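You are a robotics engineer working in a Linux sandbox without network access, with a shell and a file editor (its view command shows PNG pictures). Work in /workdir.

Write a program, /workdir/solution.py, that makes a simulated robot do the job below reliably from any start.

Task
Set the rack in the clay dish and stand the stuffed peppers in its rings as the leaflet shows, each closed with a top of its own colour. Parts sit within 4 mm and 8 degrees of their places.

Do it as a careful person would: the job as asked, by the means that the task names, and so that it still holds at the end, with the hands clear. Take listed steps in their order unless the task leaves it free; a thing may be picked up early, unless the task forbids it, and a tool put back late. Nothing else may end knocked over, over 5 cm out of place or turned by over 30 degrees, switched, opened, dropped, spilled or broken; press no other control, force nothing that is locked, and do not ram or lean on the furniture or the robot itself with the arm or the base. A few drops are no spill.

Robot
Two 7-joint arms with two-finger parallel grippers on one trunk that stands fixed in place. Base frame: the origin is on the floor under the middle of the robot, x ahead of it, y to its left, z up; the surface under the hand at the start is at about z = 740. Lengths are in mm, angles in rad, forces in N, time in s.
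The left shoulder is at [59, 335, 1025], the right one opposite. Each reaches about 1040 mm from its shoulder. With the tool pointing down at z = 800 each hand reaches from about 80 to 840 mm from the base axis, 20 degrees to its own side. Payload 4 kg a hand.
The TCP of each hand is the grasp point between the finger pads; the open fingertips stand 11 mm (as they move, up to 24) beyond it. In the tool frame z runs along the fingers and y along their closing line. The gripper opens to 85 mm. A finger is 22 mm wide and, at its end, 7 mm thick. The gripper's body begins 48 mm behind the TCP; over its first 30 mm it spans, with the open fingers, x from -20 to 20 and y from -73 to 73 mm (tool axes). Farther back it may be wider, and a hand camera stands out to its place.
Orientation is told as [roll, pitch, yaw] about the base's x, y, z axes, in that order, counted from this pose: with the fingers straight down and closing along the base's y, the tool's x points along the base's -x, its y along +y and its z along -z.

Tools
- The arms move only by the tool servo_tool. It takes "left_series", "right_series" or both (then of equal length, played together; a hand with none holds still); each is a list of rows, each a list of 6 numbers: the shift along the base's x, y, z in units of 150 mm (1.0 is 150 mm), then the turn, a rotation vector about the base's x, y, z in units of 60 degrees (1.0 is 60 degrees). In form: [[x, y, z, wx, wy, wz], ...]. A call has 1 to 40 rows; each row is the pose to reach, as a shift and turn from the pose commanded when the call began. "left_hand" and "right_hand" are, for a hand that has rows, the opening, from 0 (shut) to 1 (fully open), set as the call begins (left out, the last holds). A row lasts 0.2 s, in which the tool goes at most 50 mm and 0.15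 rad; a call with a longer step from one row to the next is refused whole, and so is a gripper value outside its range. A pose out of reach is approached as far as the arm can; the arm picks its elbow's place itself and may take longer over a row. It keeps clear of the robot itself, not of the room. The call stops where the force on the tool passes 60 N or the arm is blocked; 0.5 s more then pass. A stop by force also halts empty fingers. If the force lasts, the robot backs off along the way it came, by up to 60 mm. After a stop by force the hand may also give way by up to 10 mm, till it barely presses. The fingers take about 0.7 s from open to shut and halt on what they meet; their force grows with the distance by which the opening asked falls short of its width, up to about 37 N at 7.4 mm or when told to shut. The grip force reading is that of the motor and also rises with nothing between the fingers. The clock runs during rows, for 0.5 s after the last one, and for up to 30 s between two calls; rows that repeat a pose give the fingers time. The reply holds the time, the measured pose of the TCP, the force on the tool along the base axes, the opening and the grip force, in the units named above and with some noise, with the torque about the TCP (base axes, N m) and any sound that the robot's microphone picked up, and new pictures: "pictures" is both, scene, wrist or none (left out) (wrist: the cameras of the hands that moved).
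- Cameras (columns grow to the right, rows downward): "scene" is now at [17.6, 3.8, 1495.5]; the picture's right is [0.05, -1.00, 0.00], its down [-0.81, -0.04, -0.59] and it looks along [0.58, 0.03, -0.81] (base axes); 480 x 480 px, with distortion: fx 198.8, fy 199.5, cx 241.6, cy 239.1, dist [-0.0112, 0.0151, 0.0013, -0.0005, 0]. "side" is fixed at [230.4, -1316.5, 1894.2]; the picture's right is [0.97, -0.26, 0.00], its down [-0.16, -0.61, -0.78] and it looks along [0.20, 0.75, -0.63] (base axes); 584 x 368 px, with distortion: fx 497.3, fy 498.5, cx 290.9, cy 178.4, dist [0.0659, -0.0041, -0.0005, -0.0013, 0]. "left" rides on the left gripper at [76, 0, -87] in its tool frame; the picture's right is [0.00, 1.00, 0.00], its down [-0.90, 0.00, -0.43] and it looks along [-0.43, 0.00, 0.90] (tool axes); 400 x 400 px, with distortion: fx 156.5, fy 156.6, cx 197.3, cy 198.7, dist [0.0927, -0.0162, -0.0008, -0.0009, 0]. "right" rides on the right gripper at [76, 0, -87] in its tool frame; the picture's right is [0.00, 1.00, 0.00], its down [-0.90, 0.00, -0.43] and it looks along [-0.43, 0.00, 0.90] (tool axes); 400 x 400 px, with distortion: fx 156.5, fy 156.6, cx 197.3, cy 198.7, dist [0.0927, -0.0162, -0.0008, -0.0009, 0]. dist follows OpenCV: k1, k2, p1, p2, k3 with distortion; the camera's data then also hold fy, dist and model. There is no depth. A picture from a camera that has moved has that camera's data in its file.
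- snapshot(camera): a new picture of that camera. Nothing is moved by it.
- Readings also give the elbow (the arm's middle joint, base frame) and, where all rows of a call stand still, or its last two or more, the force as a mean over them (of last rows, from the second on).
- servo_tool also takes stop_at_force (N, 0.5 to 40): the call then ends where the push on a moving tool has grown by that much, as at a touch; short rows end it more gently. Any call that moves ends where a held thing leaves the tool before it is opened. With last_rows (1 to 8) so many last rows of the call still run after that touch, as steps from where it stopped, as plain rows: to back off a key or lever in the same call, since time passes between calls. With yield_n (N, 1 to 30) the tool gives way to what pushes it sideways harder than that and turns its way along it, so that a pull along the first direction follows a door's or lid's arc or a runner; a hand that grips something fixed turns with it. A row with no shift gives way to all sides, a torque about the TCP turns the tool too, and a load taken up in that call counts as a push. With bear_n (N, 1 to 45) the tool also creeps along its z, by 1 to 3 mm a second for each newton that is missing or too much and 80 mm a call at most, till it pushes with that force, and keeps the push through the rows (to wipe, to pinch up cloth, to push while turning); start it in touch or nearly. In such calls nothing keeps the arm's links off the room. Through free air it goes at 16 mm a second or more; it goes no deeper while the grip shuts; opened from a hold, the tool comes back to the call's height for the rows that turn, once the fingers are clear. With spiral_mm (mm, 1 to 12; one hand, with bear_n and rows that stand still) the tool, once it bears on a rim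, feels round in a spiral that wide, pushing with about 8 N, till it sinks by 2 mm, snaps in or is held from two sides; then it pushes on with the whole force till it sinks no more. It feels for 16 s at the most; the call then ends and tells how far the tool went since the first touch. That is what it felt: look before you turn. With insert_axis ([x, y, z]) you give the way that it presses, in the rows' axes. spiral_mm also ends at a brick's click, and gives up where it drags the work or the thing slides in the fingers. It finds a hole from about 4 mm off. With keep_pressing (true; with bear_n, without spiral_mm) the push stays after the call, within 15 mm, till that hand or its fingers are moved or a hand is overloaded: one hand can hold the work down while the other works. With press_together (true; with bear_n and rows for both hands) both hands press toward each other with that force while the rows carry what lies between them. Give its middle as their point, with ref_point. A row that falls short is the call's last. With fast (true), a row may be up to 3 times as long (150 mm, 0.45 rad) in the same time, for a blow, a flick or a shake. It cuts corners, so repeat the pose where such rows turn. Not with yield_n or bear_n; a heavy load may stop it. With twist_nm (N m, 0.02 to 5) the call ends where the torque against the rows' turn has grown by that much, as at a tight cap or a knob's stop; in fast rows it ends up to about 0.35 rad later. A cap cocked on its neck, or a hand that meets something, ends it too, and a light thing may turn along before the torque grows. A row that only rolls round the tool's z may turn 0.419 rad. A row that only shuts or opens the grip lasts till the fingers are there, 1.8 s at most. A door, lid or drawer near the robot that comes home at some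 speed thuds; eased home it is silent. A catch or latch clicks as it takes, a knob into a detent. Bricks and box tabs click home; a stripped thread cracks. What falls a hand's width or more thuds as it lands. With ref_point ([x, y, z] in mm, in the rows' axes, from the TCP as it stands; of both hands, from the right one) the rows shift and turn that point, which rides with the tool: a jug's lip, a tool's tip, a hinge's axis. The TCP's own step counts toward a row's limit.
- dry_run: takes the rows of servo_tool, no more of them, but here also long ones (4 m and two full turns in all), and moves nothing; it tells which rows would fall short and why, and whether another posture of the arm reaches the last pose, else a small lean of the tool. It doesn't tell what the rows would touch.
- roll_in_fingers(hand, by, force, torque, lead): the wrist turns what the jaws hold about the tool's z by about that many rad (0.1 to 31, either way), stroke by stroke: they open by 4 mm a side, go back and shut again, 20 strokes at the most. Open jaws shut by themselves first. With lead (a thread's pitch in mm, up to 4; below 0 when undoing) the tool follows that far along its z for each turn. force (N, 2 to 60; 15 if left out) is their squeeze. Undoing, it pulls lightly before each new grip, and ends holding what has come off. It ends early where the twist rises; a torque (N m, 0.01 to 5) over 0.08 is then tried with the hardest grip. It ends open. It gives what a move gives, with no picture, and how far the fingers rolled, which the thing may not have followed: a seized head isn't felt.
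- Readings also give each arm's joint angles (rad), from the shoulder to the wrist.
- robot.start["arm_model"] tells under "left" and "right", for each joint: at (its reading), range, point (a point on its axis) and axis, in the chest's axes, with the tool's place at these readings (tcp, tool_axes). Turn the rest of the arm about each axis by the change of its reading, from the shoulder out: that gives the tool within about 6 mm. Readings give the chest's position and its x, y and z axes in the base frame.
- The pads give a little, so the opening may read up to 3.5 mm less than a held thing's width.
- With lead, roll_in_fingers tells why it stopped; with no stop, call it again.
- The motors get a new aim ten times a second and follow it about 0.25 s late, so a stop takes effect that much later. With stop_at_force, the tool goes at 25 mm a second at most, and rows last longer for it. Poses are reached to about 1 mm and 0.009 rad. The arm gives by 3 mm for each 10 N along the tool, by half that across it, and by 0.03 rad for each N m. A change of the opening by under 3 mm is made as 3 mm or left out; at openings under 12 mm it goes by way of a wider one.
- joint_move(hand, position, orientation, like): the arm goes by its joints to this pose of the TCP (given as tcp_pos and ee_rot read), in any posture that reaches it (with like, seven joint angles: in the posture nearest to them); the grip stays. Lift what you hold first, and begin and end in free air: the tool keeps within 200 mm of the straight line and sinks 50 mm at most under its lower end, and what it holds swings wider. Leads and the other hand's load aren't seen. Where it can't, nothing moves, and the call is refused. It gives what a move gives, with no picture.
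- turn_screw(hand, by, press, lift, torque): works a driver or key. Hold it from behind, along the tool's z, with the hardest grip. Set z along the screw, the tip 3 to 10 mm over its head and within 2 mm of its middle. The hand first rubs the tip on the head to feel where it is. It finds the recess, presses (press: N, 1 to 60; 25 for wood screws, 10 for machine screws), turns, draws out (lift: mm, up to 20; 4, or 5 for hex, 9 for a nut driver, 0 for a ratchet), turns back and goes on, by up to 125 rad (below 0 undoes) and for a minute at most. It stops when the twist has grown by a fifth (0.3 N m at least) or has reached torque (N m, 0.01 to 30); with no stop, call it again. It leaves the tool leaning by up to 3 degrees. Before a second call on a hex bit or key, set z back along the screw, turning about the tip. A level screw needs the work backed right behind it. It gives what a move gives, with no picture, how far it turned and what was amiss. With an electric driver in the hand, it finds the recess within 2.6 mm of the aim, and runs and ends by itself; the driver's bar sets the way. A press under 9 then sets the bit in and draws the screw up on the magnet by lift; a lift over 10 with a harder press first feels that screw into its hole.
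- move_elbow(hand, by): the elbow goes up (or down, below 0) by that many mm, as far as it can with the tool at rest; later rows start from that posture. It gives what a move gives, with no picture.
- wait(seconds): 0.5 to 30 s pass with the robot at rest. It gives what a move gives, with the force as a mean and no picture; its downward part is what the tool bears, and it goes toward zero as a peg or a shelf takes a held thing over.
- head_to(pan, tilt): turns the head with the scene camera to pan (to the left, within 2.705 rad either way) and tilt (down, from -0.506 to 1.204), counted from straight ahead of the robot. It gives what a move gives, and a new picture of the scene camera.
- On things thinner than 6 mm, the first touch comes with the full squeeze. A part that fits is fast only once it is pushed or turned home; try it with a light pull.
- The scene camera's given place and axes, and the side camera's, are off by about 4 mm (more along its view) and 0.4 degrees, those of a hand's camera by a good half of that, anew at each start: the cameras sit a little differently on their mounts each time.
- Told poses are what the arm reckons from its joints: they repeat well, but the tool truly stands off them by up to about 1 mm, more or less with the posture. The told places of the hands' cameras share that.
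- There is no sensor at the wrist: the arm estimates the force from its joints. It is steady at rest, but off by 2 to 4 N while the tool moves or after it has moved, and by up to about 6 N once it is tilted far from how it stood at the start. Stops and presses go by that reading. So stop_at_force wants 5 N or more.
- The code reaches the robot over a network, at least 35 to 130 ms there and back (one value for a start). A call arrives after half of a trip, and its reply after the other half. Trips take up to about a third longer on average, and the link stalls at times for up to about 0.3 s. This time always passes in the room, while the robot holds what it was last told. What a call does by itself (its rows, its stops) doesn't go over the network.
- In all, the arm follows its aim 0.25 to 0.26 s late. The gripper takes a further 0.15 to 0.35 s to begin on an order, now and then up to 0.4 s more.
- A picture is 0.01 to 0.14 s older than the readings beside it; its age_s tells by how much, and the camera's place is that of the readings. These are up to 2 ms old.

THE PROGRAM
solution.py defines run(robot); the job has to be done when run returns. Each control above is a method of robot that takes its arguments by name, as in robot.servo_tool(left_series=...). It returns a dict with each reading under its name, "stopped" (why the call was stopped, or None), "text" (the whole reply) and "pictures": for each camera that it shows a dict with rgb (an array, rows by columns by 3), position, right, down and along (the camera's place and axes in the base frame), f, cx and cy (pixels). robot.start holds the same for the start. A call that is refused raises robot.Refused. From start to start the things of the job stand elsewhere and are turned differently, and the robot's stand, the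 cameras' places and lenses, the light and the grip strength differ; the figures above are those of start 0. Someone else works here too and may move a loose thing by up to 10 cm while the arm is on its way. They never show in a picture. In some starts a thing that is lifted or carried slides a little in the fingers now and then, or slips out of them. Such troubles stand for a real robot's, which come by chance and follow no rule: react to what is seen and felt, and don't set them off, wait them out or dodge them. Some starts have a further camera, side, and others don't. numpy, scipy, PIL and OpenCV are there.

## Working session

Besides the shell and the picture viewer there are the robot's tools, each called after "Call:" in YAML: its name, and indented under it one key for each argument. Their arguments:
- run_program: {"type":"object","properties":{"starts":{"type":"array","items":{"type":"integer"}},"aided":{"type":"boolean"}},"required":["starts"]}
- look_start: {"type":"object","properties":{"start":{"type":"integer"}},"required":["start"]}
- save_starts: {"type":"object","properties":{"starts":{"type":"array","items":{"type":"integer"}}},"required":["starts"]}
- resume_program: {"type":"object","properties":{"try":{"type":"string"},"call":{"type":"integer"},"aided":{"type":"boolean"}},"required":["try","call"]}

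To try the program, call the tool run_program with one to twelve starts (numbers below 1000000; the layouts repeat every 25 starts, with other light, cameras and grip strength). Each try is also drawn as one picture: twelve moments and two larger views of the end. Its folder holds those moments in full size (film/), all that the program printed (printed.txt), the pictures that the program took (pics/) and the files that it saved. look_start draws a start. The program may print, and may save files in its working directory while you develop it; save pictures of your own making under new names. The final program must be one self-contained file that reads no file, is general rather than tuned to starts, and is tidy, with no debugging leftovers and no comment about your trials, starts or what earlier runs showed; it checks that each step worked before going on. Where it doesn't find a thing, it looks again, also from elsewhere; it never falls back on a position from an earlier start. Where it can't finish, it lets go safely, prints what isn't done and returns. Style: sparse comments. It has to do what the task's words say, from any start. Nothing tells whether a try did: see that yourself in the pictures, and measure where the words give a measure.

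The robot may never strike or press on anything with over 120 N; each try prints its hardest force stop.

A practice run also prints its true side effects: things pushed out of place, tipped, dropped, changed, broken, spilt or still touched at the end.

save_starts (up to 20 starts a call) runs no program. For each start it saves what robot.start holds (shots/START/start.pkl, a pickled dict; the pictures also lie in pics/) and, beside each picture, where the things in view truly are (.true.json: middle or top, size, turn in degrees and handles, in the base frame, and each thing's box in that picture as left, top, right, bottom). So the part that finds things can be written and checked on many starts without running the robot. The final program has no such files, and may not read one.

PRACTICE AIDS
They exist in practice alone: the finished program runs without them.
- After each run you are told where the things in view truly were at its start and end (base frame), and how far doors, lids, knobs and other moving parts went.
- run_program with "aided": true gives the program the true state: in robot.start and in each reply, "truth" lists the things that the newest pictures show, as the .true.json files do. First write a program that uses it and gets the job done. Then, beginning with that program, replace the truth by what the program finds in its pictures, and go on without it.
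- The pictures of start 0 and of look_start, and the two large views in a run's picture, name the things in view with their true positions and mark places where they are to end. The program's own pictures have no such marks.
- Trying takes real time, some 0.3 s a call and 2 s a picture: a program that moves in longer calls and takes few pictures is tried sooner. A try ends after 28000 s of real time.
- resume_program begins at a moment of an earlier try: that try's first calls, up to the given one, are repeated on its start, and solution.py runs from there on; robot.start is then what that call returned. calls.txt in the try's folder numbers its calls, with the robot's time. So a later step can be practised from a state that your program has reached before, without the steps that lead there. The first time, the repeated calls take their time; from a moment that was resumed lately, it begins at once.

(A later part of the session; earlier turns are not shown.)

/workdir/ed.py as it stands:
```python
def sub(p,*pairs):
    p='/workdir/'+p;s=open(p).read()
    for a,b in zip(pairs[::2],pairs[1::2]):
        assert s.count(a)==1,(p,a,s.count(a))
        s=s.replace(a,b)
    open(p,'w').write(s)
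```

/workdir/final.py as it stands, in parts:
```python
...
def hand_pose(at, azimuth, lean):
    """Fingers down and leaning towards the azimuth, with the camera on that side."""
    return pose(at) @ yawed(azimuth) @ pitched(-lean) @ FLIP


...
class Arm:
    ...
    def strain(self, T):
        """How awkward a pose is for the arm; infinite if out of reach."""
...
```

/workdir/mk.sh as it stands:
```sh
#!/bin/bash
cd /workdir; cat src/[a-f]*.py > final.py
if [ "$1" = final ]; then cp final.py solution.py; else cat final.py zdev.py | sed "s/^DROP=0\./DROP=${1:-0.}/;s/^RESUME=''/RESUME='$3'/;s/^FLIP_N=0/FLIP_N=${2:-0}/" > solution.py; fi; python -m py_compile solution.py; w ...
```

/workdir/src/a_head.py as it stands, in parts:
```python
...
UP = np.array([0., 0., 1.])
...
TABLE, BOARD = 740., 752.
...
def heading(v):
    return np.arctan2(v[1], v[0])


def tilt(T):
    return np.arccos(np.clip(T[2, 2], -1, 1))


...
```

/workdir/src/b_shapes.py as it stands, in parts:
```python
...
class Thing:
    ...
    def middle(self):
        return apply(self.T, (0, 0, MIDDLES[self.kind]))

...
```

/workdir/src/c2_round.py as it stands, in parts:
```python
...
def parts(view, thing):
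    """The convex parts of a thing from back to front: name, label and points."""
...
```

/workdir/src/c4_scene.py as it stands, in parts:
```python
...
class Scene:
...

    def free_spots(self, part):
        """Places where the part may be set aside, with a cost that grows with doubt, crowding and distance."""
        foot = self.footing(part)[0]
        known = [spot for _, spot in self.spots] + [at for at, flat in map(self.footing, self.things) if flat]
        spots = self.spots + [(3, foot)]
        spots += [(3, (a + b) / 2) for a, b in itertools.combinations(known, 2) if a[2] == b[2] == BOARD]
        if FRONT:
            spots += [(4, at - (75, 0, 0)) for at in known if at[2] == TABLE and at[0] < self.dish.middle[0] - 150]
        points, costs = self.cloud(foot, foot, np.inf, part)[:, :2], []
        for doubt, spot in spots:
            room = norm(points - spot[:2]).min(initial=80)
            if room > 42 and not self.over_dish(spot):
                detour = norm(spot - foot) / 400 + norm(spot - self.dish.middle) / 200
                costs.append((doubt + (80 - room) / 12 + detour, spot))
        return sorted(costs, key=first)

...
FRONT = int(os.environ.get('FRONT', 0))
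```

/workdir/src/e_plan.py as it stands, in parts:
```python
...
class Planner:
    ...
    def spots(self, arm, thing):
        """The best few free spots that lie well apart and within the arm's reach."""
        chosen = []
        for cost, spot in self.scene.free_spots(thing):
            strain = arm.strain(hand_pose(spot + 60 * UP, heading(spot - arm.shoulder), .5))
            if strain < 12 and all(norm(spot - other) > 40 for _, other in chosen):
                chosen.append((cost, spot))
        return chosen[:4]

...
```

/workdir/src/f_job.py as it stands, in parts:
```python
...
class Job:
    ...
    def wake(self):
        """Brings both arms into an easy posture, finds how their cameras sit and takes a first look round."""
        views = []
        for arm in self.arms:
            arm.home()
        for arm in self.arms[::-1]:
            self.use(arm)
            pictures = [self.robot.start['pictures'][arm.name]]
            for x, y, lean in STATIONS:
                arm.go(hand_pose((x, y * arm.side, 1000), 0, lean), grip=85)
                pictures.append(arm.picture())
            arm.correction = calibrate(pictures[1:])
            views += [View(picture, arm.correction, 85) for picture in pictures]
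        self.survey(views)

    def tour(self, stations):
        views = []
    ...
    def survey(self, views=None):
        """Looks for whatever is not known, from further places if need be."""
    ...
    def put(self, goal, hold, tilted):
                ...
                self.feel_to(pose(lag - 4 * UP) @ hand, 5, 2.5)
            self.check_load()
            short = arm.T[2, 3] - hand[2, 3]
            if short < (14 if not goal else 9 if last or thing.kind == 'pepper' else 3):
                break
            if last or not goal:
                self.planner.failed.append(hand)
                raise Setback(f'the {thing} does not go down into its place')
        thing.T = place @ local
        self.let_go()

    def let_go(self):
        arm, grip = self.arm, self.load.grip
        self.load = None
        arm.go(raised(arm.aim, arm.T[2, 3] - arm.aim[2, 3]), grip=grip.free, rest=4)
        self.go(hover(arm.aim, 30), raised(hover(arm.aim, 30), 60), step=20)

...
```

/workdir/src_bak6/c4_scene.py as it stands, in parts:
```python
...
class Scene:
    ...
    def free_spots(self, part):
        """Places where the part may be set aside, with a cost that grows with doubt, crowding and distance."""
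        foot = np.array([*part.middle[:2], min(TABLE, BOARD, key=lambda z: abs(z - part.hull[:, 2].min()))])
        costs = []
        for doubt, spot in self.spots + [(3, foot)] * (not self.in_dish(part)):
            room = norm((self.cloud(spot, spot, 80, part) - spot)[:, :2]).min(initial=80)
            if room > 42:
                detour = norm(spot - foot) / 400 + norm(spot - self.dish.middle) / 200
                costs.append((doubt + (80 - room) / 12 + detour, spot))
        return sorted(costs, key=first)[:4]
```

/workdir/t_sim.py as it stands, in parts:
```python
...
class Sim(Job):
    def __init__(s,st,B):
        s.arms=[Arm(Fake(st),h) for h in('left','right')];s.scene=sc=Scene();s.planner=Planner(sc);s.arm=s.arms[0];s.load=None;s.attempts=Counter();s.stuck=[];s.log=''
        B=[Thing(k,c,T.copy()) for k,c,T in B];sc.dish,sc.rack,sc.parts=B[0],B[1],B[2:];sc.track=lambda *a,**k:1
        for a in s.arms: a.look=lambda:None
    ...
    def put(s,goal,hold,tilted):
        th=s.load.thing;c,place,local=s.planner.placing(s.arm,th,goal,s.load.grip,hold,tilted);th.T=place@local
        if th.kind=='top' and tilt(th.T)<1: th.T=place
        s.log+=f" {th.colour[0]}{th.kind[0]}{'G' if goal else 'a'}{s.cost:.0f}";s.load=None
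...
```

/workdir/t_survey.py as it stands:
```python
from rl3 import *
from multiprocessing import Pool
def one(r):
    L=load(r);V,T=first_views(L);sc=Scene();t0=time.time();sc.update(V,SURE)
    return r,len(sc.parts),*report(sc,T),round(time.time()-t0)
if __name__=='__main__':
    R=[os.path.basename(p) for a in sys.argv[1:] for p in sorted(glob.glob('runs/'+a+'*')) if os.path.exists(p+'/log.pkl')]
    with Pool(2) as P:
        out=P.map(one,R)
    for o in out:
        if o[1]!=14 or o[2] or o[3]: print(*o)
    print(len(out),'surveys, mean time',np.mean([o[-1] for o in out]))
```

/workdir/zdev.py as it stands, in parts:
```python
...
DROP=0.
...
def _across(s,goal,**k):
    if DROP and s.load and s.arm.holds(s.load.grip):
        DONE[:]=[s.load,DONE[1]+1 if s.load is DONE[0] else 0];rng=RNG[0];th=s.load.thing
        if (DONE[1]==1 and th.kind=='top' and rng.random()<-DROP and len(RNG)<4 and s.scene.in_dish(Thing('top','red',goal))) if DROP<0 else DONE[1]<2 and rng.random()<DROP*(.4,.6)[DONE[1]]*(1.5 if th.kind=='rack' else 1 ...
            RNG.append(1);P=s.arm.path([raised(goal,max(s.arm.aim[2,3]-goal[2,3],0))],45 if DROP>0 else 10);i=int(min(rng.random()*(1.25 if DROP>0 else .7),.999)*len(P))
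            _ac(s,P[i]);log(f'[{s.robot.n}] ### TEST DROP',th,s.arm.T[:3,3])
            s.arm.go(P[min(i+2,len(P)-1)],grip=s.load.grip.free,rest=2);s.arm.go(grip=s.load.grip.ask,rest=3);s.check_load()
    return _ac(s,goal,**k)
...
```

View /workdir/pics/a.png

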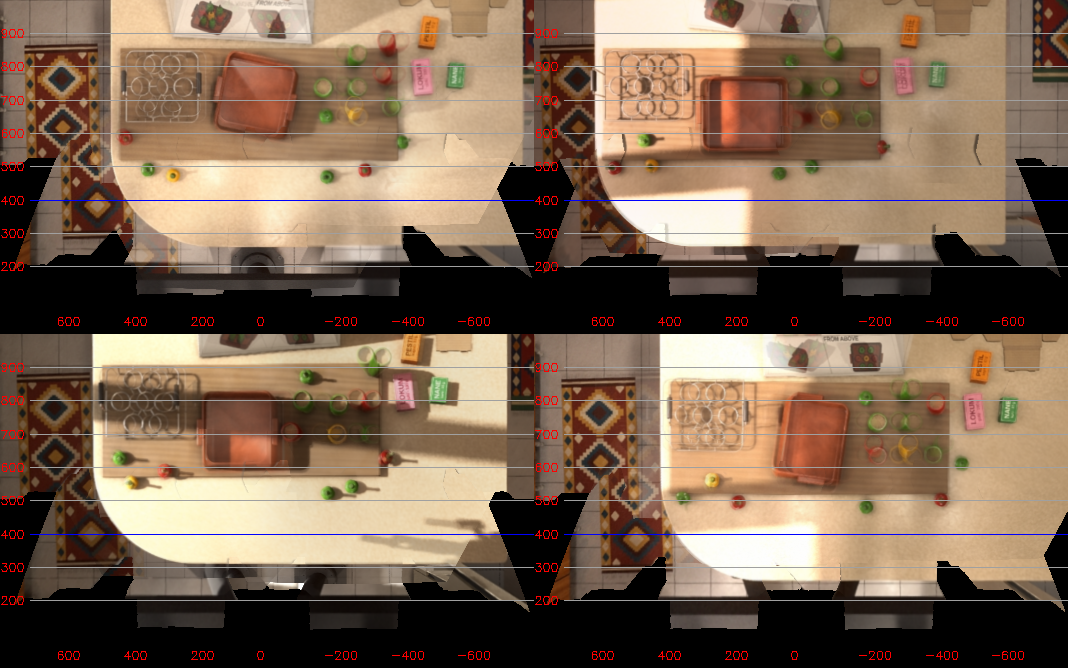

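```bash
cd /workdir && python - <<'E'
from ed import sub
sub('src/c4_scene.py',"""        spots += [(3, (a + b) / 2) for a, b in itertools.combinations(known, 2) if a[2] == b[2] == BOARD]
        if FRONT:
            spots += [(4, at - (75, 0, 0)) for at in known if at[2] == TABLE and at[0] < self.dish.middle[0] - 150]
""","""        if FRONT & 1:
            spots += [(3, (a + b) / 2) for a, b in itertools.combinations(known, 2) if a[2] == b[2] == BOARD]
        if FRONT & 2:
            front = min(at[0] for at in known) - 70
            spots += [(3, np.array([front, self.dish.middle[1] + y, TABLE])) for y in range(-450, 151, 150)]
""")
sub('src/e_plan.py',"""            strain = arm.strain(hand_pose(spot + 60 * UP, heading(spot - arm.shoulder), .5))
""","""            strain = min(arm.strain(hand_pose(spot + 60 * UP, heading(spot - arm.shoulder), lean)) for lean in (0, .5))
""","> 40 for _, other in chosen","> 60 for _, other in chosen","chosen[:4]","chosen[:5]")
E
for f in 2 3; do FRONT=$f OMP_NUM_THREADS=1 timeout 280 python t_sim.py "$(cat bad.txt)" | cut -c1-130 | { [ $f = 2 ] && cat || grep -v "^ok"; }; done
```

```text
ok 23 285 k2 [ 821. -405.] 23: rpa48 rpa12 rpG1 9s
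ok 46 282 k0 [ 633. -231.] -133: ypa47 ypG27 7s
ORDER 81 278 k0 [657. -79.] 168: gpa4 ypa52 ypa49 ypa47 ypa47 ypa47 ypa47 ypa47 ypa47 rpG1 33s
ORDER 159 278 k2 [ 838. -314.] -19: rpa50 rpa47 rpa47 rpa47 rpa47 rpa47 rpa47 rpa47 gpG0 35s
ok 182 275 k0 [ 653. -243.] -154: gpa6 ypa29 ypG0 15s
ok 191 284 k0 [ 831. -205.] 39: ypa52 ypa15 ypG2 7s
ok 211 278 k0 [ 670. -129.] -24: ypa49 ypa8 ypG0 7s
ORDER 237 278 k0 [ 665. -101.] 143: ypa50 ypa47 ypa47 ypa47 ypa47 ypa47 ypa47 ypa47 rpG1 33s
ok 245 286 k2 [ 756. -171.] -53: rpa49 rpa13 rpG1 9s
ok 288 277 k2 [ 801. -328.] 137: rpa17 rpG1 4s
ok 321 284 k0 [ 802. -238.] -27: ypa51 ypa17 ypG0 7s
ok 351 275 k0 [ 656. -234.] 64: ypa48 ypG27 8s
ok 353 277 k2 [ 782. -382.] 4: rpa49 rpa9 rpG1 7s
ok 387 285 k2 [ 761. -398.] -36: rpa48 rpa15 rpG0 10s
ok 427 286 k2 [678.  -0.] 170: rpa54 rpa13 rpG1 7s
ok 465 285 k0 [ 659. -324.] -151: ypa46 ypG33 6s
ok 468 275 k2 [ 787. -275.] 34: rpa50 rpa29 rpG1 8s
ok 481 275 k2 [ 784. -258.] 84: rpa48 rpa29 rpG1 7s
ok 491 285 k2 [ 769. -387.] 151: rpa46 rpa11 rpG0 5s
ok 510 278 k2 [ 815. -330.] 62: rpa49 rpa13 rpG2 11s
Counter({'ok': 17, 'ORDER': 3})
ORDER 159 278 k2 [ 838. -314.] -19: rpa50 rpa47 rpa47 rpa47 rpa47 rpa47 rpa47 rpa47 gpG0 39s
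Counter({'ok': 19, 'ORDER': 1})
```

```bash
cd /workdir && python - <<'E'
from ed import sub
sub('src/f_job.py',"""        thing.T = place @ local
        self.let_go()""","""        thing.T = place @ local
        if tilt(thing.T) > 1:
            self.planner.failed.append(hand)
        self.let_go()""")
sub('t_sim.py',"        if th.kind=='top' and tilt(th.T)<1","        if tilt(th.T)>1: s.planner.failed.append(th.T@hold)\n        if th.kind=='top' and tilt(th.T)<1")
E
for f in 2 3; do FRONT=$f OMP_NUM_THREADS=1 timeout 280 python t_sim.py "[81,159,237]" | cut -c1-130; done
(FRONT=2 OMP_NUM_THREADS=1 python t_sim.py 650 > sim_c.txt 2>&1 &); sleep 420; grep -v "^ok" sim_c.txt; wc -l sim_c.txt
```

```text
ok 81 278 k0 [657. -79.] 168: gpa4 ypa52 ypa49 ypa49 ypa50 ypa8 ypG0 15s
ok 159 278 k2 [ 838. -314.] -19: rpa50 rpa47 rpa50 rpa47 rpa49 rpa13 rpG2 22s
ok 237 278 k0 [ 665. -101.] 143: ypa50 ypa48 ypa24 ypG0 8s
Counter({'ok': 3})
ok 81 278 k0 [657. -79.] 168: gpa4 ypa52 ypa49 ypa12 ypG0 10s
ok 159 278 k2 [ 838. -314.] -19: rpa50 rpa47 rpa50 rpa47 rpa48 rpa11 rpG0 21s
ok 237 278 k0 [ 665. -101.] 143: ypa50 ypa11 ypG0 6s
Counter({'ok': 3})
375 sim_c.txt
```

```bash
cd /workdir && sleep 300; grep -v "^ok" sim_c.txt; cat > simstat.py <<'E'
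import sys,re
from collections import Counter
for f in sys.argv[1:]:
    L=[l for l in open(f) if l[:2] in('ok','OR','LO','EN')];print(f,Counter(l.split()[0] for l in L),sorted(Counter(len(re.findall(r' \w\w[aG]\d',l)) for l in L).items()))
E
python simstat.py sim_b.txt sim_c.txt
```

```text
Counter({'ok': 650})
sim_b.txt Counter({'ok': 500, 'ORDER': 20}) [(1, 298), (2, 112), (3, 84), (4, 7), (5, 3), (9, 15), (10, 1)]
sim_c.txt Counter({'ok': 650}) [(1, 342), (2, 194), (3, 103), (4, 8), (5, 1), (7, 2)]
```

```bash
cd /workdir && cp src_bak6/c4_scene.py src/c4_scene.py && python - <<'E'
from ed import sub
sub('src/c4_scene.py',"""        return sorted(costs, key=first)[:4]""","""        return sorted(costs, key=first)""",
'''    def free_spots(self, part):''','''    def note_front(self):
        """Remembers a row of spots on the table in front of the parts."""
        if self.dish and self.parts:
            x = np.percentile([part.middle[0] for part in self.parts], 10) - 75
            self.spots += [(3, np.array([x, self.dish.middle[1] + y, TABLE])) for y in range(-450, 151, 150)]

    def free_spots(self, part):''')
sub('src/f_job.py',"""        self.survey(views)
""","""        self.survey(views)
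        self.scene.note_front()
""")
sub('t_sim.py',"sc.track=lambda *a,**k:1","sc.track=lambda *a,**k:1;sc.note_front()")
E
diff -r src_bak6 src | grep "^[<>]" | cut -c1-130; OMP_NUM_THREADS=1 timeout 560 python t_sim.py 390 1000 > sim_d.txt; grep -v "^ok" sim_d.txt; python simstat.py sim_d.txt
```

```text
< def axis_pose(at, axis):
<     """The pose with its z along the axis and its y level."""
<     return pose(at) @ yawed(heading(axis)) @ pitched(np.arccos(np.clip(axis[2], -1, 1)))
< 
< 
> # The tilt of a pepper on its side and of a top that rests on its rim and stem.
> LYING, OVERTURNED = 1.45, 2.1
> 
< def attitudes(kind):
<     """Directions in which a loose pepper or top may point."""
<     leans = (.7, 1.45, 2.3) if kind == 'pepper' else (.7, 1.4, 2.1)
<     return [UP, -UP] + [apply(yawed(a) @ pitched(lean), UP) for lean in leans for a in np.arange(8) * np.pi / 4]
> def guesses(kind, colour, middle, tilts):
>     """A pepper or a top with its middle at a point, tilted by each of the angles towards all sides."""
>     turns = [yawed(k * np.pi / 4) @ pitched(angle) for angle in tilts for k in range(8 if 0 < angle < 3 else 1)]
>     return [Thing(kind, colour, pose(middle) @ turn @ pose(-MIDDLES[kind] * UP)) for turn in turns]
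<         guesses = [Thing(kind, colour, axis_pose(point - axis * MIDDLES[kind], axis)) for axis in attitudes(kind)]
<         marks = [likeness(guess, sights[:4]) for guess in guesses]
<         trials = [(guesses[k], (20, 15, .5, 1), 0) for k in {0, *np.argsort(marks)[-4:]}]
>         loose = guesses(kind, colour, point, (0, .7, LYING, OVERTURNED, np.pi))
>         marks = [likeness(guess, sights[:4]) for guess in loose]
>         if max(marks) < .25:
>             continue
>         trials = [(loose[k], (20, 15, .5, 1), 0) for k in {0, *np.argsort(marks)[-4:]}]
<         for guess, spread, bonus in trials if max(marks) > .25 else ():
>         if kind == 'pepper':
>             lying = guesses(kind, colour, (*point[:2], BOARD + 16), [LYING])
>             trials += [(guess, (20, 5, .05, 1), .02) for guess in lying]
>         for guess, spread, bonus in trials:
>     def note_front(self):
>         """Remembers a row of spots on the table in front of the parts."""
>         if self.dish and self.parts:
>             x = np.percentile([part.middle[0] for part in self.parts], 10) - 75
>             self.spots += [(3, np.array([x, self.dish.middle[1] + y, TABLE])) for y in range(-450, 151, 150)]
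> 
<         return sorted(costs, key=first)[:4]
>         return sorted(costs, key=first)
< # Tilts at which a part may be let go: a pepper stands or lies, a top rights itself or rests on its rim and stem.
< LYING, OVERTURNED = 1.45, 2.1
> # Tilts at which a part may be let go; a top rights itself from a small one.
<     def sites(self, thing, goal, grip, hold, tilted):
>     def spots(self, arm, thing):
>         """The best few free spots that lie well apart and within the arm's reach."""
>         chosen = []
>         for cost, spot in self.scene.free_spots(thing):
>             strain = min(arm.strain(hand_pose(spot + 60 * UP, heading(spot - arm.shoulder), lean)) for lean in (0, .5))
>             if strain < 12 and all(norm(spot - other) > 60 for _, other in chosen):
>                 chosen.append((cost, spot))
>         return chosen[:5]
> 
>     def sites(self, arm, thing, goal, grip, hold, tilted):
<         found = []
>         found, spots = [], self.spots(arm, thing)
<                 found += [(cost + extra, pose(spot), attitude) for cost, spot in self.scene.free_spots(thing)]
>                 found += [(cost + extra, pose(spot), attitude) for cost, spot in spots]
<         for cost, place, attitude in sorted(self.sites(thing, goal, grip, hold, tilted), key=first):
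>         for cost, place, attitude in sorted(self.sites(arm, thing, goal, grip, hold, tilted), key=first):
>         self.scene.note_front()
>         if tilt(thing.T) > 1:
>             self.planner.failed.append(hand)
ORDER 1126 283 k6 [806.  34.] 112: [green pepper stuck] [green pepper stuck] [green pepper stuck] ytG1 2s
Counter({'ok': 389, 'ORDER': 1})
sim_d.txt Counter({'ok': 389, 'ORDER': 1}) [(1, 208), (2, 106), (3, 68), (4, 5), (5, 2), (8, 1)]
```

```bash
cd /workdir && python - <<'E'
from ed import sub
sub('zdev.py',"if DROP<0 else DONE[1]<2 and","if DROP<0 else (DONE[1]==0 and th.kind=='pepper' and rng.random()<DROP-1 and len(RNG)<4) if DROP>1 else DONE[1]<2 and",
"(1.25 if DROP>0 else .7)","(.25 if DROP>1 else 1.25 if DROP>0 else .7)")
E
OMP_NUM_THREADS=1 timeout 560 python t_survey.py 038 040; ./mk.sh 1.7
```

```text
038_start277 14 ['green top at [ 506. -276.  762.] tilt 0 e 10 dt -12'] {} 28
038_start280 14 ['green top at [558. 270. 750.] tilt 0 e 8 dt -29'] {} 27
038_start281 14 ['red top at [527. 554. 750.] tilt 0 e 14 dt 0'] {} 24
038_start283 14 ['green top at [511. 511. 765.] tilt 81 e 18 dt 35'] {} 27
13 surveys, mean time 27.23076923076923
1750 solution.py
```

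Call:
run_program:
  starts: [300,303,307,310,317,309]
  aided: true

```text
start 300: the program ran to its end; ended at 1114 s after 714 calls; force stops 0; side effects: none; picture: runs/041_start300/film.png
truly, at the start (base frame, mm): clay dish middle [650.0, 75.0, 772.0], turned -90.0 degrees; pepper rack middle [733.0, 363.0, 790.0], turned -90.0 degrees; stuffed yellow pepper middle [643.0, -210.0, 782.0], turned -90.0 degrees; yellow pepper top middle [487.0, 380.0, 757.0], turned 39.0 degrees; stuffed red pepper middle [643.0, -125.0, 782.0], turned -53.0 degrees; red pepper top middle [556.0, -391.0, 757.0], turned -173.0 degrees; stuffed red pepper middle [809.0, -326.0, 782.0], turned -112.0 degrees; red pepper top middle [475.0, 190.0, 757.0], turned 27.0 degrees; stuffed green pepper middle [725.0, -125.0, 782.0], turned 21.0 degrees; green pepper top middle [486.0, 106.0, 757.0], turned 126.0 degrees; stuffed green pepper middle [643.0, -295.0, 782.0], turned 58.0 degrees; green pepper top middle [521.0, -223.0, 769.0], turned -163.0 degrees; stuffed green pepper middle [725.0, -210.0, 782.0], turned 95.0 degrees; green pepper top middle [571.0, 284.0, 769.0], turned -55.0 degrees; stuffed green pepper middle [727.0, -315.0, 782.0], turned -114.0 degrees; green pepper top middle [805.0, -101.0, 769.0], turned 118.0 degrees
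truly, at the end (base frame, mm): clay dish middle [650.0, 75.0, 772.0], turned -90.0 degrees; pepper rack middle [651.0, 75.0, 797.0], turned -90.0 degrees; stuffed yellow pepper middle [650.0, 75.0, 789.0], turned -110.0 degrees; yellow pepper top middle [649.0, 75.0, 830.0], turned 114.0 degrees; stuffed red pepper middle [651.0, 143.0, 789.0], turned -85.0 degrees; red pepper top middle [652.0, 6.0, 830.0], turned -55.0 degrees; stuffed red pepper middle [651.0, 7.0, 789.0], turned 90.0 degrees; red pepper top middle [650.0, 143.0, 830.0], turned 30.0 degrees; stuffed green pepper middle [592.0, 110.0, 789.0], turned 30.0 degrees; green pepper top middle [590.0, 110.0, 830.0], turned 178.0 degrees; stuffed green pepper middle [709.0, 109.0, 789.0], turned 18.0 degrees; green pepper top middle [709.0, 109.0, 830.0], turned -127.0 degrees; stuffed green pepper middle [594.0, 40.0, 789.0], turned 53.0 degrees; green pepper top middle [594.0, 41.0, 830.0], turned -128.0 degrees; stuffed green pepper middle [710.0, 41.0, 789.0], turned -126.0 degrees; green pepper top middle [710.0, 42.0, 830.0], turned 55.0 degrees
Looking again: the red pepper is not in the fingers.
Looking again: the green pepper is not where it was.
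Looking again: the red pepper is not in the fingers.
Looking again: the red pepper is not in the fingers.

start 303: the program ran to its end; ended at 1553 s after 961 calls; force stops 0; side effects: none; picture: runs/041_start303/film.png
truly, at the start (base frame, mm): clay dish middle [650.0, 75.0, 772.0], turned -90.0 degrees; pepper rack middle [733.0, 363.0, 790.0], turned -90.0 degrees; stuffed yellow pepper middle [645.0, -109.0, 782.0], turned 75.0 degrees; yellow pepper top middle [506.0, 452.0, 763.0], turned -26.0 degrees; stuffed red pepper middle [838.0, -305.0, 782.0], turned -97.0 degrees; red pepper top middle [539.0, -311.0, 769.0], turned 169.0 degrees; stuffed red pepper middle [725.0, -295.0, 782.0], turned -16.0 degrees; red pepper top middle [487.0, 257.0, 757.0], turned -33.0 degrees; stuffed green pepper middle [725.0, -125.0, 782.0], turned 21.0 degrees; green pepper top middle [630.0, -390.0, 757.0], turned 12.0 degrees; stuffed green pepper middle [643.0, -295.0, 782.0], turned 58.0 degrees; green pepper top middle [475.0, 56.0, 757.0], turned 90.0 degrees; stuffed green pepper middle [725.0, -210.0, 782.0], turned 95.0 degrees; green pepper top middle [535.0, 356.0, 769.0], turned 142.0 degrees; stuffed green pepper middle [809.0, -168.0, 782.0], turned -144.0 degrees; green pepper top middle [816.0, -93.0, 769.0], turned 107.0 degrees
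truly, at the end (base frame, mm): clay dish middle [650.0, 75.0, 772.0], turned -90.0 degrees; pepper rack middle [651.0, 75.0, 797.0], turned -90.0 degrees; stuffed yellow pepper middle [651.0, 76.0, 789.0], turned 135.0 degrees; yellow pepper top middle [651.0, 76.0, 830.0], turned 35.0 degrees; stuffed red pepper middle [650.0, 144.0, 789.0], turned -51.0 degrees; red pepper top middle [650.0, 7.0, 830.0], turned -86.0 degrees; stuffed red pepper middle [650.0, 6.0, 789.0], turned -14.0 degrees; red pepper top middle [650.0, 143.0, 830.0], turned -39.0 degrees; stuffed green pepper middle [710.0, 110.0, 789.0], turned -38.0 degrees; green pepper top middle [710.0, 110.0, 830.0], turned 113.0 degrees; stuffed green pepper middle [591.0, 41.0, 789.0], turned 76.0 degrees; green pepper top middle [590.0, 111.0, 830.0], turned 150.0 degrees; stuffed green pepper middle [592.0, 110.0, 789.0], turned 109.0 degrees; green pepper top middle [708.0, 42.0, 830.0], turned 29.0 degrees; stuffed green pepper middle [710.0, 41.0, 789.0], turned 176.0 degrees; green pepper top middle [591.0, 39.0, 830.0], turned -160.0 degrees
Looking again: the red pepper is not in the fingers.
Looking again: the red pepper is not in the fingers.
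Looking again: the red pepper is not in the fingers.
Looking again: the red pepper is not in the fingers.

start 307: the program ran to its end; ended at 1107 s after 758 calls; force stops 0; side effects: none; picture: runs/041_start307/film.png
truly, at the start (base frame, mm): clay dish middle [650.0, 75.0, 772.0], turned -90.0 degrees; pepper rack middle [782.0, 409.0, 784.0], turned -179.0 degrees; stuffed yellow pepper middle [643.0, -210.0, 782.0], turned -90.0 degrees; yellow pepper top middle [535.0, 333.0, 769.0], turned -54.0 degrees; stuffed red pepper middle [643.0, -125.0, 782.0], turned -53.0 degrees; red pepper top middle [532.0, -354.0, 763.0], turned 168.0 degrees; stuffed red pepper middle [719.0, -326.0, 782.0], turned -89.0 degrees; red pepper top middle [469.0, 245.0, 757.0], turned 15.0 degrees; stuffed green pepper middle [821.0, -326.0, 782.0], turned 5.0 degrees; green pepper top middle [481.0, -60.0, 757.0], turned -63.0 degrees; stuffed green pepper middle [643.0, -295.0, 782.0], turned 58.0 degrees; green pepper top middle [488.0, -249.0, 757.0], turned 37.0 degrees; stuffed green pepper middle [725.0, -210.0, 782.0], turned 95.0 degrees; green pepper top middle [491.0, 447.0, 757.0], turned -161.0 degrees; stuffed green pepper middle [839.0, -253.0, 782.0], turned -123.0 degrees; green pepper top middle [813.0, -153.0, 769.0], turned -31.0 degrees
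truly, at the end (base frame, mm): clay dish middle [650.0, 75.0, 772.0], turned -90.0 degrees; pepper rack middle [649.0, 75.0, 797.0], turned 90.0 degrees; stuffed yellow pepper middle [650.0, 75.0, 789.0], turned 31.0 degrees; yellow pepper top middle [650.0, 75.0, 830.0], turned 8.0 degrees; stuffed red pepper middle [648.0, 144.0, 789.0], turned -57.0 degrees; red pepper top middle [650.0, 6.0, 830.0], turned -89.0 degrees; stuffed red pepper middle [648.0, 7.0, 789.0], turned -7.0 degrees; red pepper top middle [650.0, 143.0, 830.0], turned 123.0 degrees; stuffed green pepper middle [709.0, 109.0, 789.0], turned 28.0 degrees; green pepper top middle [589.0, 110.0, 830.0], turned 21.0 degrees; stuffed green pepper middle [591.0, 40.0, 789.0], turned 24.0 degrees; green pepper top middle [707.0, 42.0, 830.0], turned 130.0 degrees; stuffed green pepper middle [590.0, 109.0, 789.0], turned 115.0 degrees; green pepper top middle [708.0, 107.0, 830.0], turned -132.0 degrees; stuffed green pepper middle [709.0, 41.0, 789.0], turned -125.0 degrees; green pepper top middle [591.0, 41.0, 830.0], turned -10.0 degrees
Looking again: the yellow pepper is not in the fingers.
Looking again: the yellow pepper is not in the fingers.
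Looking again: the yellow pepper is not in the fingers.
Looking again: the green top is not in the fingers.

start 310: the program ran to its end; ended at 1043 s after 669 calls; force stops 0; side effects: none; picture: runs/041_start310/film.png
truly, at the start (base frame, mm): clay dish middle [673.0, -32.0, 772.0], turned -8.0 degrees; pepper rack middle [747.0, 284.0, 790.0], turned 89.0 degrees; stuffed yellow pepper middle [643.0, -310.0, 782.0], turned -90.0 degrees; yellow pepper top middle [558.0, 266.0, 769.0], turned 37.0 degrees; stuffed red pepper middle [643.0, -225.0, 782.0], turned -53.0 degrees; red pepper top middle [500.0, -420.0, 760.0], turned 15.0 degrees; stuffed red pepper middle [771.0, -401.0, 782.0], turned 44.0 degrees; red pepper top middle [496.0, 189.0, 757.0], turned 63.0 degrees; stuffed green pepper middle [725.0, -225.0, 782.0], turned 21.0 degrees; green pepper top middle [483.0, -196.0, 757.0], turned -104.0 degrees; stuffed green pepper middle [643.0, -395.0, 782.0], turned 58.0 degrees; green pepper top middle [612.0, -478.0, 757.0], turned -152.0 degrees; stuffed green pepper middle [725.0, -310.0, 782.0], turned 95.0 degrees; green pepper top middle [503.0, 349.0, 762.0], turned -115.0 degrees; stuffed green pepper middle [807.0, -310.0, 782.0], turned 132.0 degrees; green pepper top middle [801.0, -195.0, 769.0], turned -180.0 degrees
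truly, at the end (base frame, mm): clay dish middle [673.0, -32.0, 772.0], turned -8.0 degrees; pepper rack middle [674.0, -34.0, 797.0], turned -8.0 degrees; stuffed yellow pepper middle [673.0, -35.0, 789.0], turned -25.0 degrees; yellow pepper top middle [674.0, -34.0, 830.0], turned 93.0 degrees; stuffed red pepper middle [741.0, -44.0, 789.0], turned -113.0 degrees; red pepper top middle [605.0, -22.0, 830.0], turned -162.0 degrees; stuffed red pepper middle [607.0, -23.0, 789.0], turned 52.0 degrees; red pepper top middle [740.0, -42.0, 830.0], turned -18.0 degrees; stuffed green pepper middle [715.0, 20.0, 789.0], turned 57.0 degrees; green pepper top middle [648.0, 30.0, 830.0], turned 2.0 degrees; stuffed green pepper middle [698.0, -97.0, 789.0], turned 53.0 degrees; green pepper top middle [631.0, -87.0, 830.0], turned -135.0 degrees; stuffed green pepper middle [648.0, 30.0, 789.0], turned 122.0 degrees; green pepper top middle [697.0, -96.0, 830.0], turned -21.0 degrees; stuffed green pepper middle [630.0, -87.0, 789.0], turned -166.0 degrees; green pepper top middle [715.0, 19.0, 830.0], turned -164.0 degrees
Looking again: the yellow pepper is not in the fingers.
Looking again: the red pepper is not in the fingers.
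Looking again: the yellow pepper is not in the fingers.

start 317: the program ran to its end; ended at 1575 s after 1120 calls; force stops 0; side effects: none; picture: runs/041_start317/film.png
truly, at the start (base frame, mm): clay dish middle [700.0, 75.0, 772.0], turned -90.0 degrees; pepper rack middle [783.0, 363.0, 790.0], turned -90.0 degrees; stuffed yellow pepper middle [693.0, -210.0, 782.0], turned -90.0 degrees; yellow pepper top middle [552.0, 402.0, 760.0], turned -94.0 degrees; stuffed red pepper middle [698.0, -96.0, 782.0], turned 86.0 degrees; red pepper top middle [624.0, -360.0, 761.0], turned 175.0 degrees; stuffed red pepper middle [775.0, -295.0, 782.0], turned -16.0 degrees; red pepper top middle [586.0, 302.0, 769.0], turned 54.0 degrees; stuffed green pepper middle [775.0, -125.0, 782.0], turned 21.0 degrees; green pepper top middle [520.0, -185.0, 757.0], turned 169.0 degrees; stuffed green pepper middle [693.0, -295.0, 782.0], turned 58.0 degrees; green pepper top middle [539.0, -255.0, 757.0], turned -54.0 degrees; stuffed green pepper middle [766.0, -214.0, 782.0], turned -135.0 degrees; green pepper top middle [627.0, 435.0, 769.0], turned 175.0 degrees; stuffed green pepper middle [877.0, -317.0, 782.0], turned -94.0 degrees; green pepper top middle [857.0, -125.0, 769.0], turned -132.0 degrees
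truly, at the end (base frame, mm): clay dish middle [700.0, 75.0, 772.0], turned -90.0 degrees; pepper rack middle [701.0, 75.0, 797.0], turned -89.0 degrees; stuffed yellow pepper middle [702.0, 75.0, 789.0], turned 41.0 degrees; yellow pepper top middle [700.0, 75.0, 830.0], turned 129.0 degrees; stuffed red pepper middle [700.0, 144.0, 789.0], turned 95.0 degrees; red pepper top middle [701.0, 5.0, 830.0], turned -94.0 degrees; stuffed red pepper middle [702.0, 6.0, 789.0], turned 79.0 degrees; red pepper top middle [700.0, 142.0, 830.0], turned -2.0 degrees; stuffed green pepper middle [641.0, 108.0, 789.0], turned 18.0 degrees; green pepper top middle [642.0, 39.0, 830.0], turned -98.0 degrees; stuffed green pepper middle [760.0, 110.0, 789.0], turned 145.0 degrees; green pepper top middle [539.0, -255.0, 757.0], turned -54.0 degrees; stuffed green pepper middle [642.0, 40.0, 789.0], turned -47.0 degrees; green pepper top middle [759.0, 110.0, 830.0], turned -153.0 degrees; stuffed green pepper middle [780.0, -125.0, 782.0], turned -125.0 degrees; green pepper top middle [641.0, 109.0, 830.0], turned -92.0 degrees
Looking again: the yellow pepper is not in the fingers.
Looking again: the yellow pepper is not in the fingers.
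Looking again: the yellow pepper is not in the fingers.
Looking again: the yellow pepper is not in the fingers.
Looking again: the green pepper is not where it was.
Not done: stand a green pepper in ring 6.
Not done: close the green pepper in ring 6.

start 309: the program ran to its end; ended at 1243 s after 801 calls; force stops 0; side effects: none; picture: runs/041_start309/film.png
truly, at the start (base frame, mm): clay dish middle [650.0, 175.0, 772.0], turned -90.0 degrees; pepper rack middle [733.0, 463.0, 790.0], turned -90.0 degrees; stuffed yellow pepper middle [817.0, -208.0, 782.0], turned -69.0 degrees; yellow pepper top middle [491.0, 327.0, 757.0], turned 71.0 degrees; stuffed red pepper middle [648.0, -98.0, 782.0], turned 174.0 degrees; red pepper top middle [499.0, -194.0, 760.0], turned -152.0 degrees; stuffed red pepper middle [734.0, -211.0, 782.0], turned -147.0 degrees; red pepper top middle [598.0, 448.0, 769.0], turned -14.0 degrees; stuffed green pepper middle [716.0, -42.0, 782.0], turned -94.0 degrees; green pepper top middle [477.0, 47.0, 757.0], turned 126.0 degrees; stuffed green pepper middle [643.0, -195.0, 782.0], turned 58.0 degrees; green pepper top middle [476.0, -83.0, 757.0], turned 121.0 degrees; stuffed green pepper middle [725.0, -110.0, 782.0], turned 95.0 degrees; green pepper top middle [525.0, 550.0, 769.0], turned 145.0 degrees; stuffed green pepper middle [807.0, -110.0, 782.0], turned 132.0 degrees; green pepper top middle [807.0, -25.0, 769.0], turned -132.0 degrees
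truly, at the end (base frame, mm): clay dish middle [650.0, 175.0, 772.0], turned -90.0 degrees; pepper rack middle [650.0, 175.0, 797.0], turned -90.0 degrees; stuffed yellow pepper middle [650.0, 175.0, 789.0], turned 107.0 degrees; yellow pepper top middle [649.0, 174.0, 830.0], turned 58.0 degrees; stuffed red pepper middle [649.0, 243.0, 789.0], turned 126.0 degrees; red pepper top middle [649.0, 107.0, 830.0], turned -149.0 degrees; stuffed red pepper middle [650.0, 107.0, 789.0], turned 171.0 degrees; red pepper top middle [649.0, 244.0, 830.0], turned -17.0 degrees; stuffed green pepper middle [590.0, 209.0, 789.0], turned -147.0 degrees; green pepper top middle [590.0, 209.0, 830.0], turned -152.0 degrees; stuffed green pepper middle [708.0, 140.0, 789.0], turned 79.0 degrees; green pepper top middle [590.0, 141.0, 830.0], turned 148.0 degrees; stuffed green pepper middle [709.0, 209.0, 789.0], turned -143.0 degrees; green pepper top middle [708.0, 210.0, 830.0], turned 36.0 degrees; stuffed green pepper middle [590.0, 142.0, 789.0], turned 158.0 degrees; green pepper top middle [709.0, 143.0, 830.0], turned 179.0 degrees
Looking again: the yellow pepper has moved.
Looking again: the yellow pepper is not in the fingers.
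Looking again: the yellow pepper is not in the fingers.
Looking again: the yellow pepper is not in the fingers.
```

```bash
cd /workdir; python ev.py 041 | cut -c1-150; grep -n "SETBACK\|DROP" runs/041_start317/log.txt | cut -c1-120; grep "signs\|update" runs/041_start317/log.txt | cut -c1-260 | tail -32
```

```text
041_start310 rack [ 1.  -2.   6.5] max p-dish 3.0 p-rack 2.1 t-p 2.2 t-dish 2.9 tilt 0.0 z 830.0-830.0 end real 1079.78 ['67', '118', '161']
041_start300 rack [1.  0.  6.5] max p-dish 3.3 p-rack 2.4 t-p 2.0 t-dish 3.2 tilt 0.0 z 830.0-830.0 end real 1132.88 ['116', '147', '227', '271']
041_start307 rack [-1.   0.   6.5] max p-dish 2.1 p-rack 1.5 t-p 2.2 t-dish 2.5 tilt 0.0 z 830.0-830.0 end real 1127.54 ['65', '108', '184', '650']
041_start309 rack [0.  0.  6.5] max p-dish 1.5 p-rack 1.5 t-p 3.2 t-dish 2.2 tilt 0.0 z 830.0-830.0 end real 1214.29 ['56', '97', '171', '246']
041_start303 rack [1.  0.  6.5] max p-dish 1.5 p-rack 1.2 t-p 2.2 t-dish 2.0 tilt 0.0 z 830.0-830.0 end real 1518.33 ['100', '141', '184', '330']
041_start317 rack [1.  0.  6.5] max p-dish 69.2 p-rack 68.2 t-p 2.0 t-dish 69.2 tilt 0.0 z 830.0-830.0 end real 1543.67 ['62', '103', '145', '187', '3
mean [ 0.23 -0.25 -0.25  0.12 -0.37  0.1  -0.14 -0.15] sd [1.03 0.91 0.83 0.58 1.01 1.08 1.02 1.12]
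48:[62] !!! SETBACK the yellow pepper is not in the fingers
64:[101] ### TEST DROP yellow pepper [ 703.7 -170.4  885.7]
65:[103] !!! SETBACK the yellow pepper is not in the fingers
81:[143] ### TEST DROP yellow pepper [ 652.3 -128.7  883.4]
82:[145] !!! SETBACK the yellow pepper is not in the fingers
98:[185] ### TEST DROP yellow pepper [613.1 -89.4 882.1]
99:[187] !!! SETBACK the yellow pepper is not in the fingers
198:[364] !!! SETBACK the green pepper is not where it was
[15] signs 8 
[15] update 8 16 missing {} real t 115.73
[84] signs 10 0.89 yellow pepper at [ 708. -169.  775.] tilt 85 err [-0.5  0.5  1.1] true tilt 83; 0.17 yellow top at [970. 101. 801.] tilt 52 err [ 417.6 -301.1   40.8] true tilt 12
[84] update 10 16 missing {} real t 210.22
[125] signs 10 0.90 yellow pepper at [ 682. -164.  775.] tilt 83 err [ 0.2  0.4 -0.1] true tilt 83; 0.19 yellow top at [961.  85. 785.] tilt 135 err [ 408.5 -316.8   24.7] true tilt 12
[125] update 10 16 missing {} real t 269.40
[167] signs 10 0.89 yellow pepper at [ 598. -150.  776.] tilt 84 err [ 0.5 -0.3  0.7] true tilt 83; 0.10 yellow top at [981.  87. 790.] tilt 43 err [ 428.9 -315.    29.7] true tilt 12
[167] update 10 16 missing {} real t 332.52
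[209] signs 10 0.71 yellow pepper at [658.  -6. 808.] tilt 24 err [0.8 1.  0.3] true tilt 22; 0.61 yellow pepper at [658.  -6. 805.] tilt 23 err [ 0.8  0.8 -3.1] true tilt 22; 0.50 yellow pepper at [660.  -6. 810.] tilt 162 err [3.2 1.4 2.1] true tilt 22
[209] update 10 16 missing {} real t 396.72
[386] signs 10 0.95 green pepper at [ 780. -222.  782.] tilt 0 err [-0.6  0.1 -0. ] true tilt 0; 0.24 green top at [963. 102. 776.] tilt 79 err [105.7 226.6   7.4] true tilt 0; 0.21 green top at [964.  97. 774.] tilt 89 err [107.1 222.    4.8] true tilt 0
[386] update 10 16 missing {} real t 647.91
[856] signs 4 
[856] update 4 16 missing {} real t 1227.11
[877] signs 10 
[877] update 10 16 missing {} real t 1249.26
[1119] signs 4 
[1119] update 4 16 missing {} real t 1539.94
```

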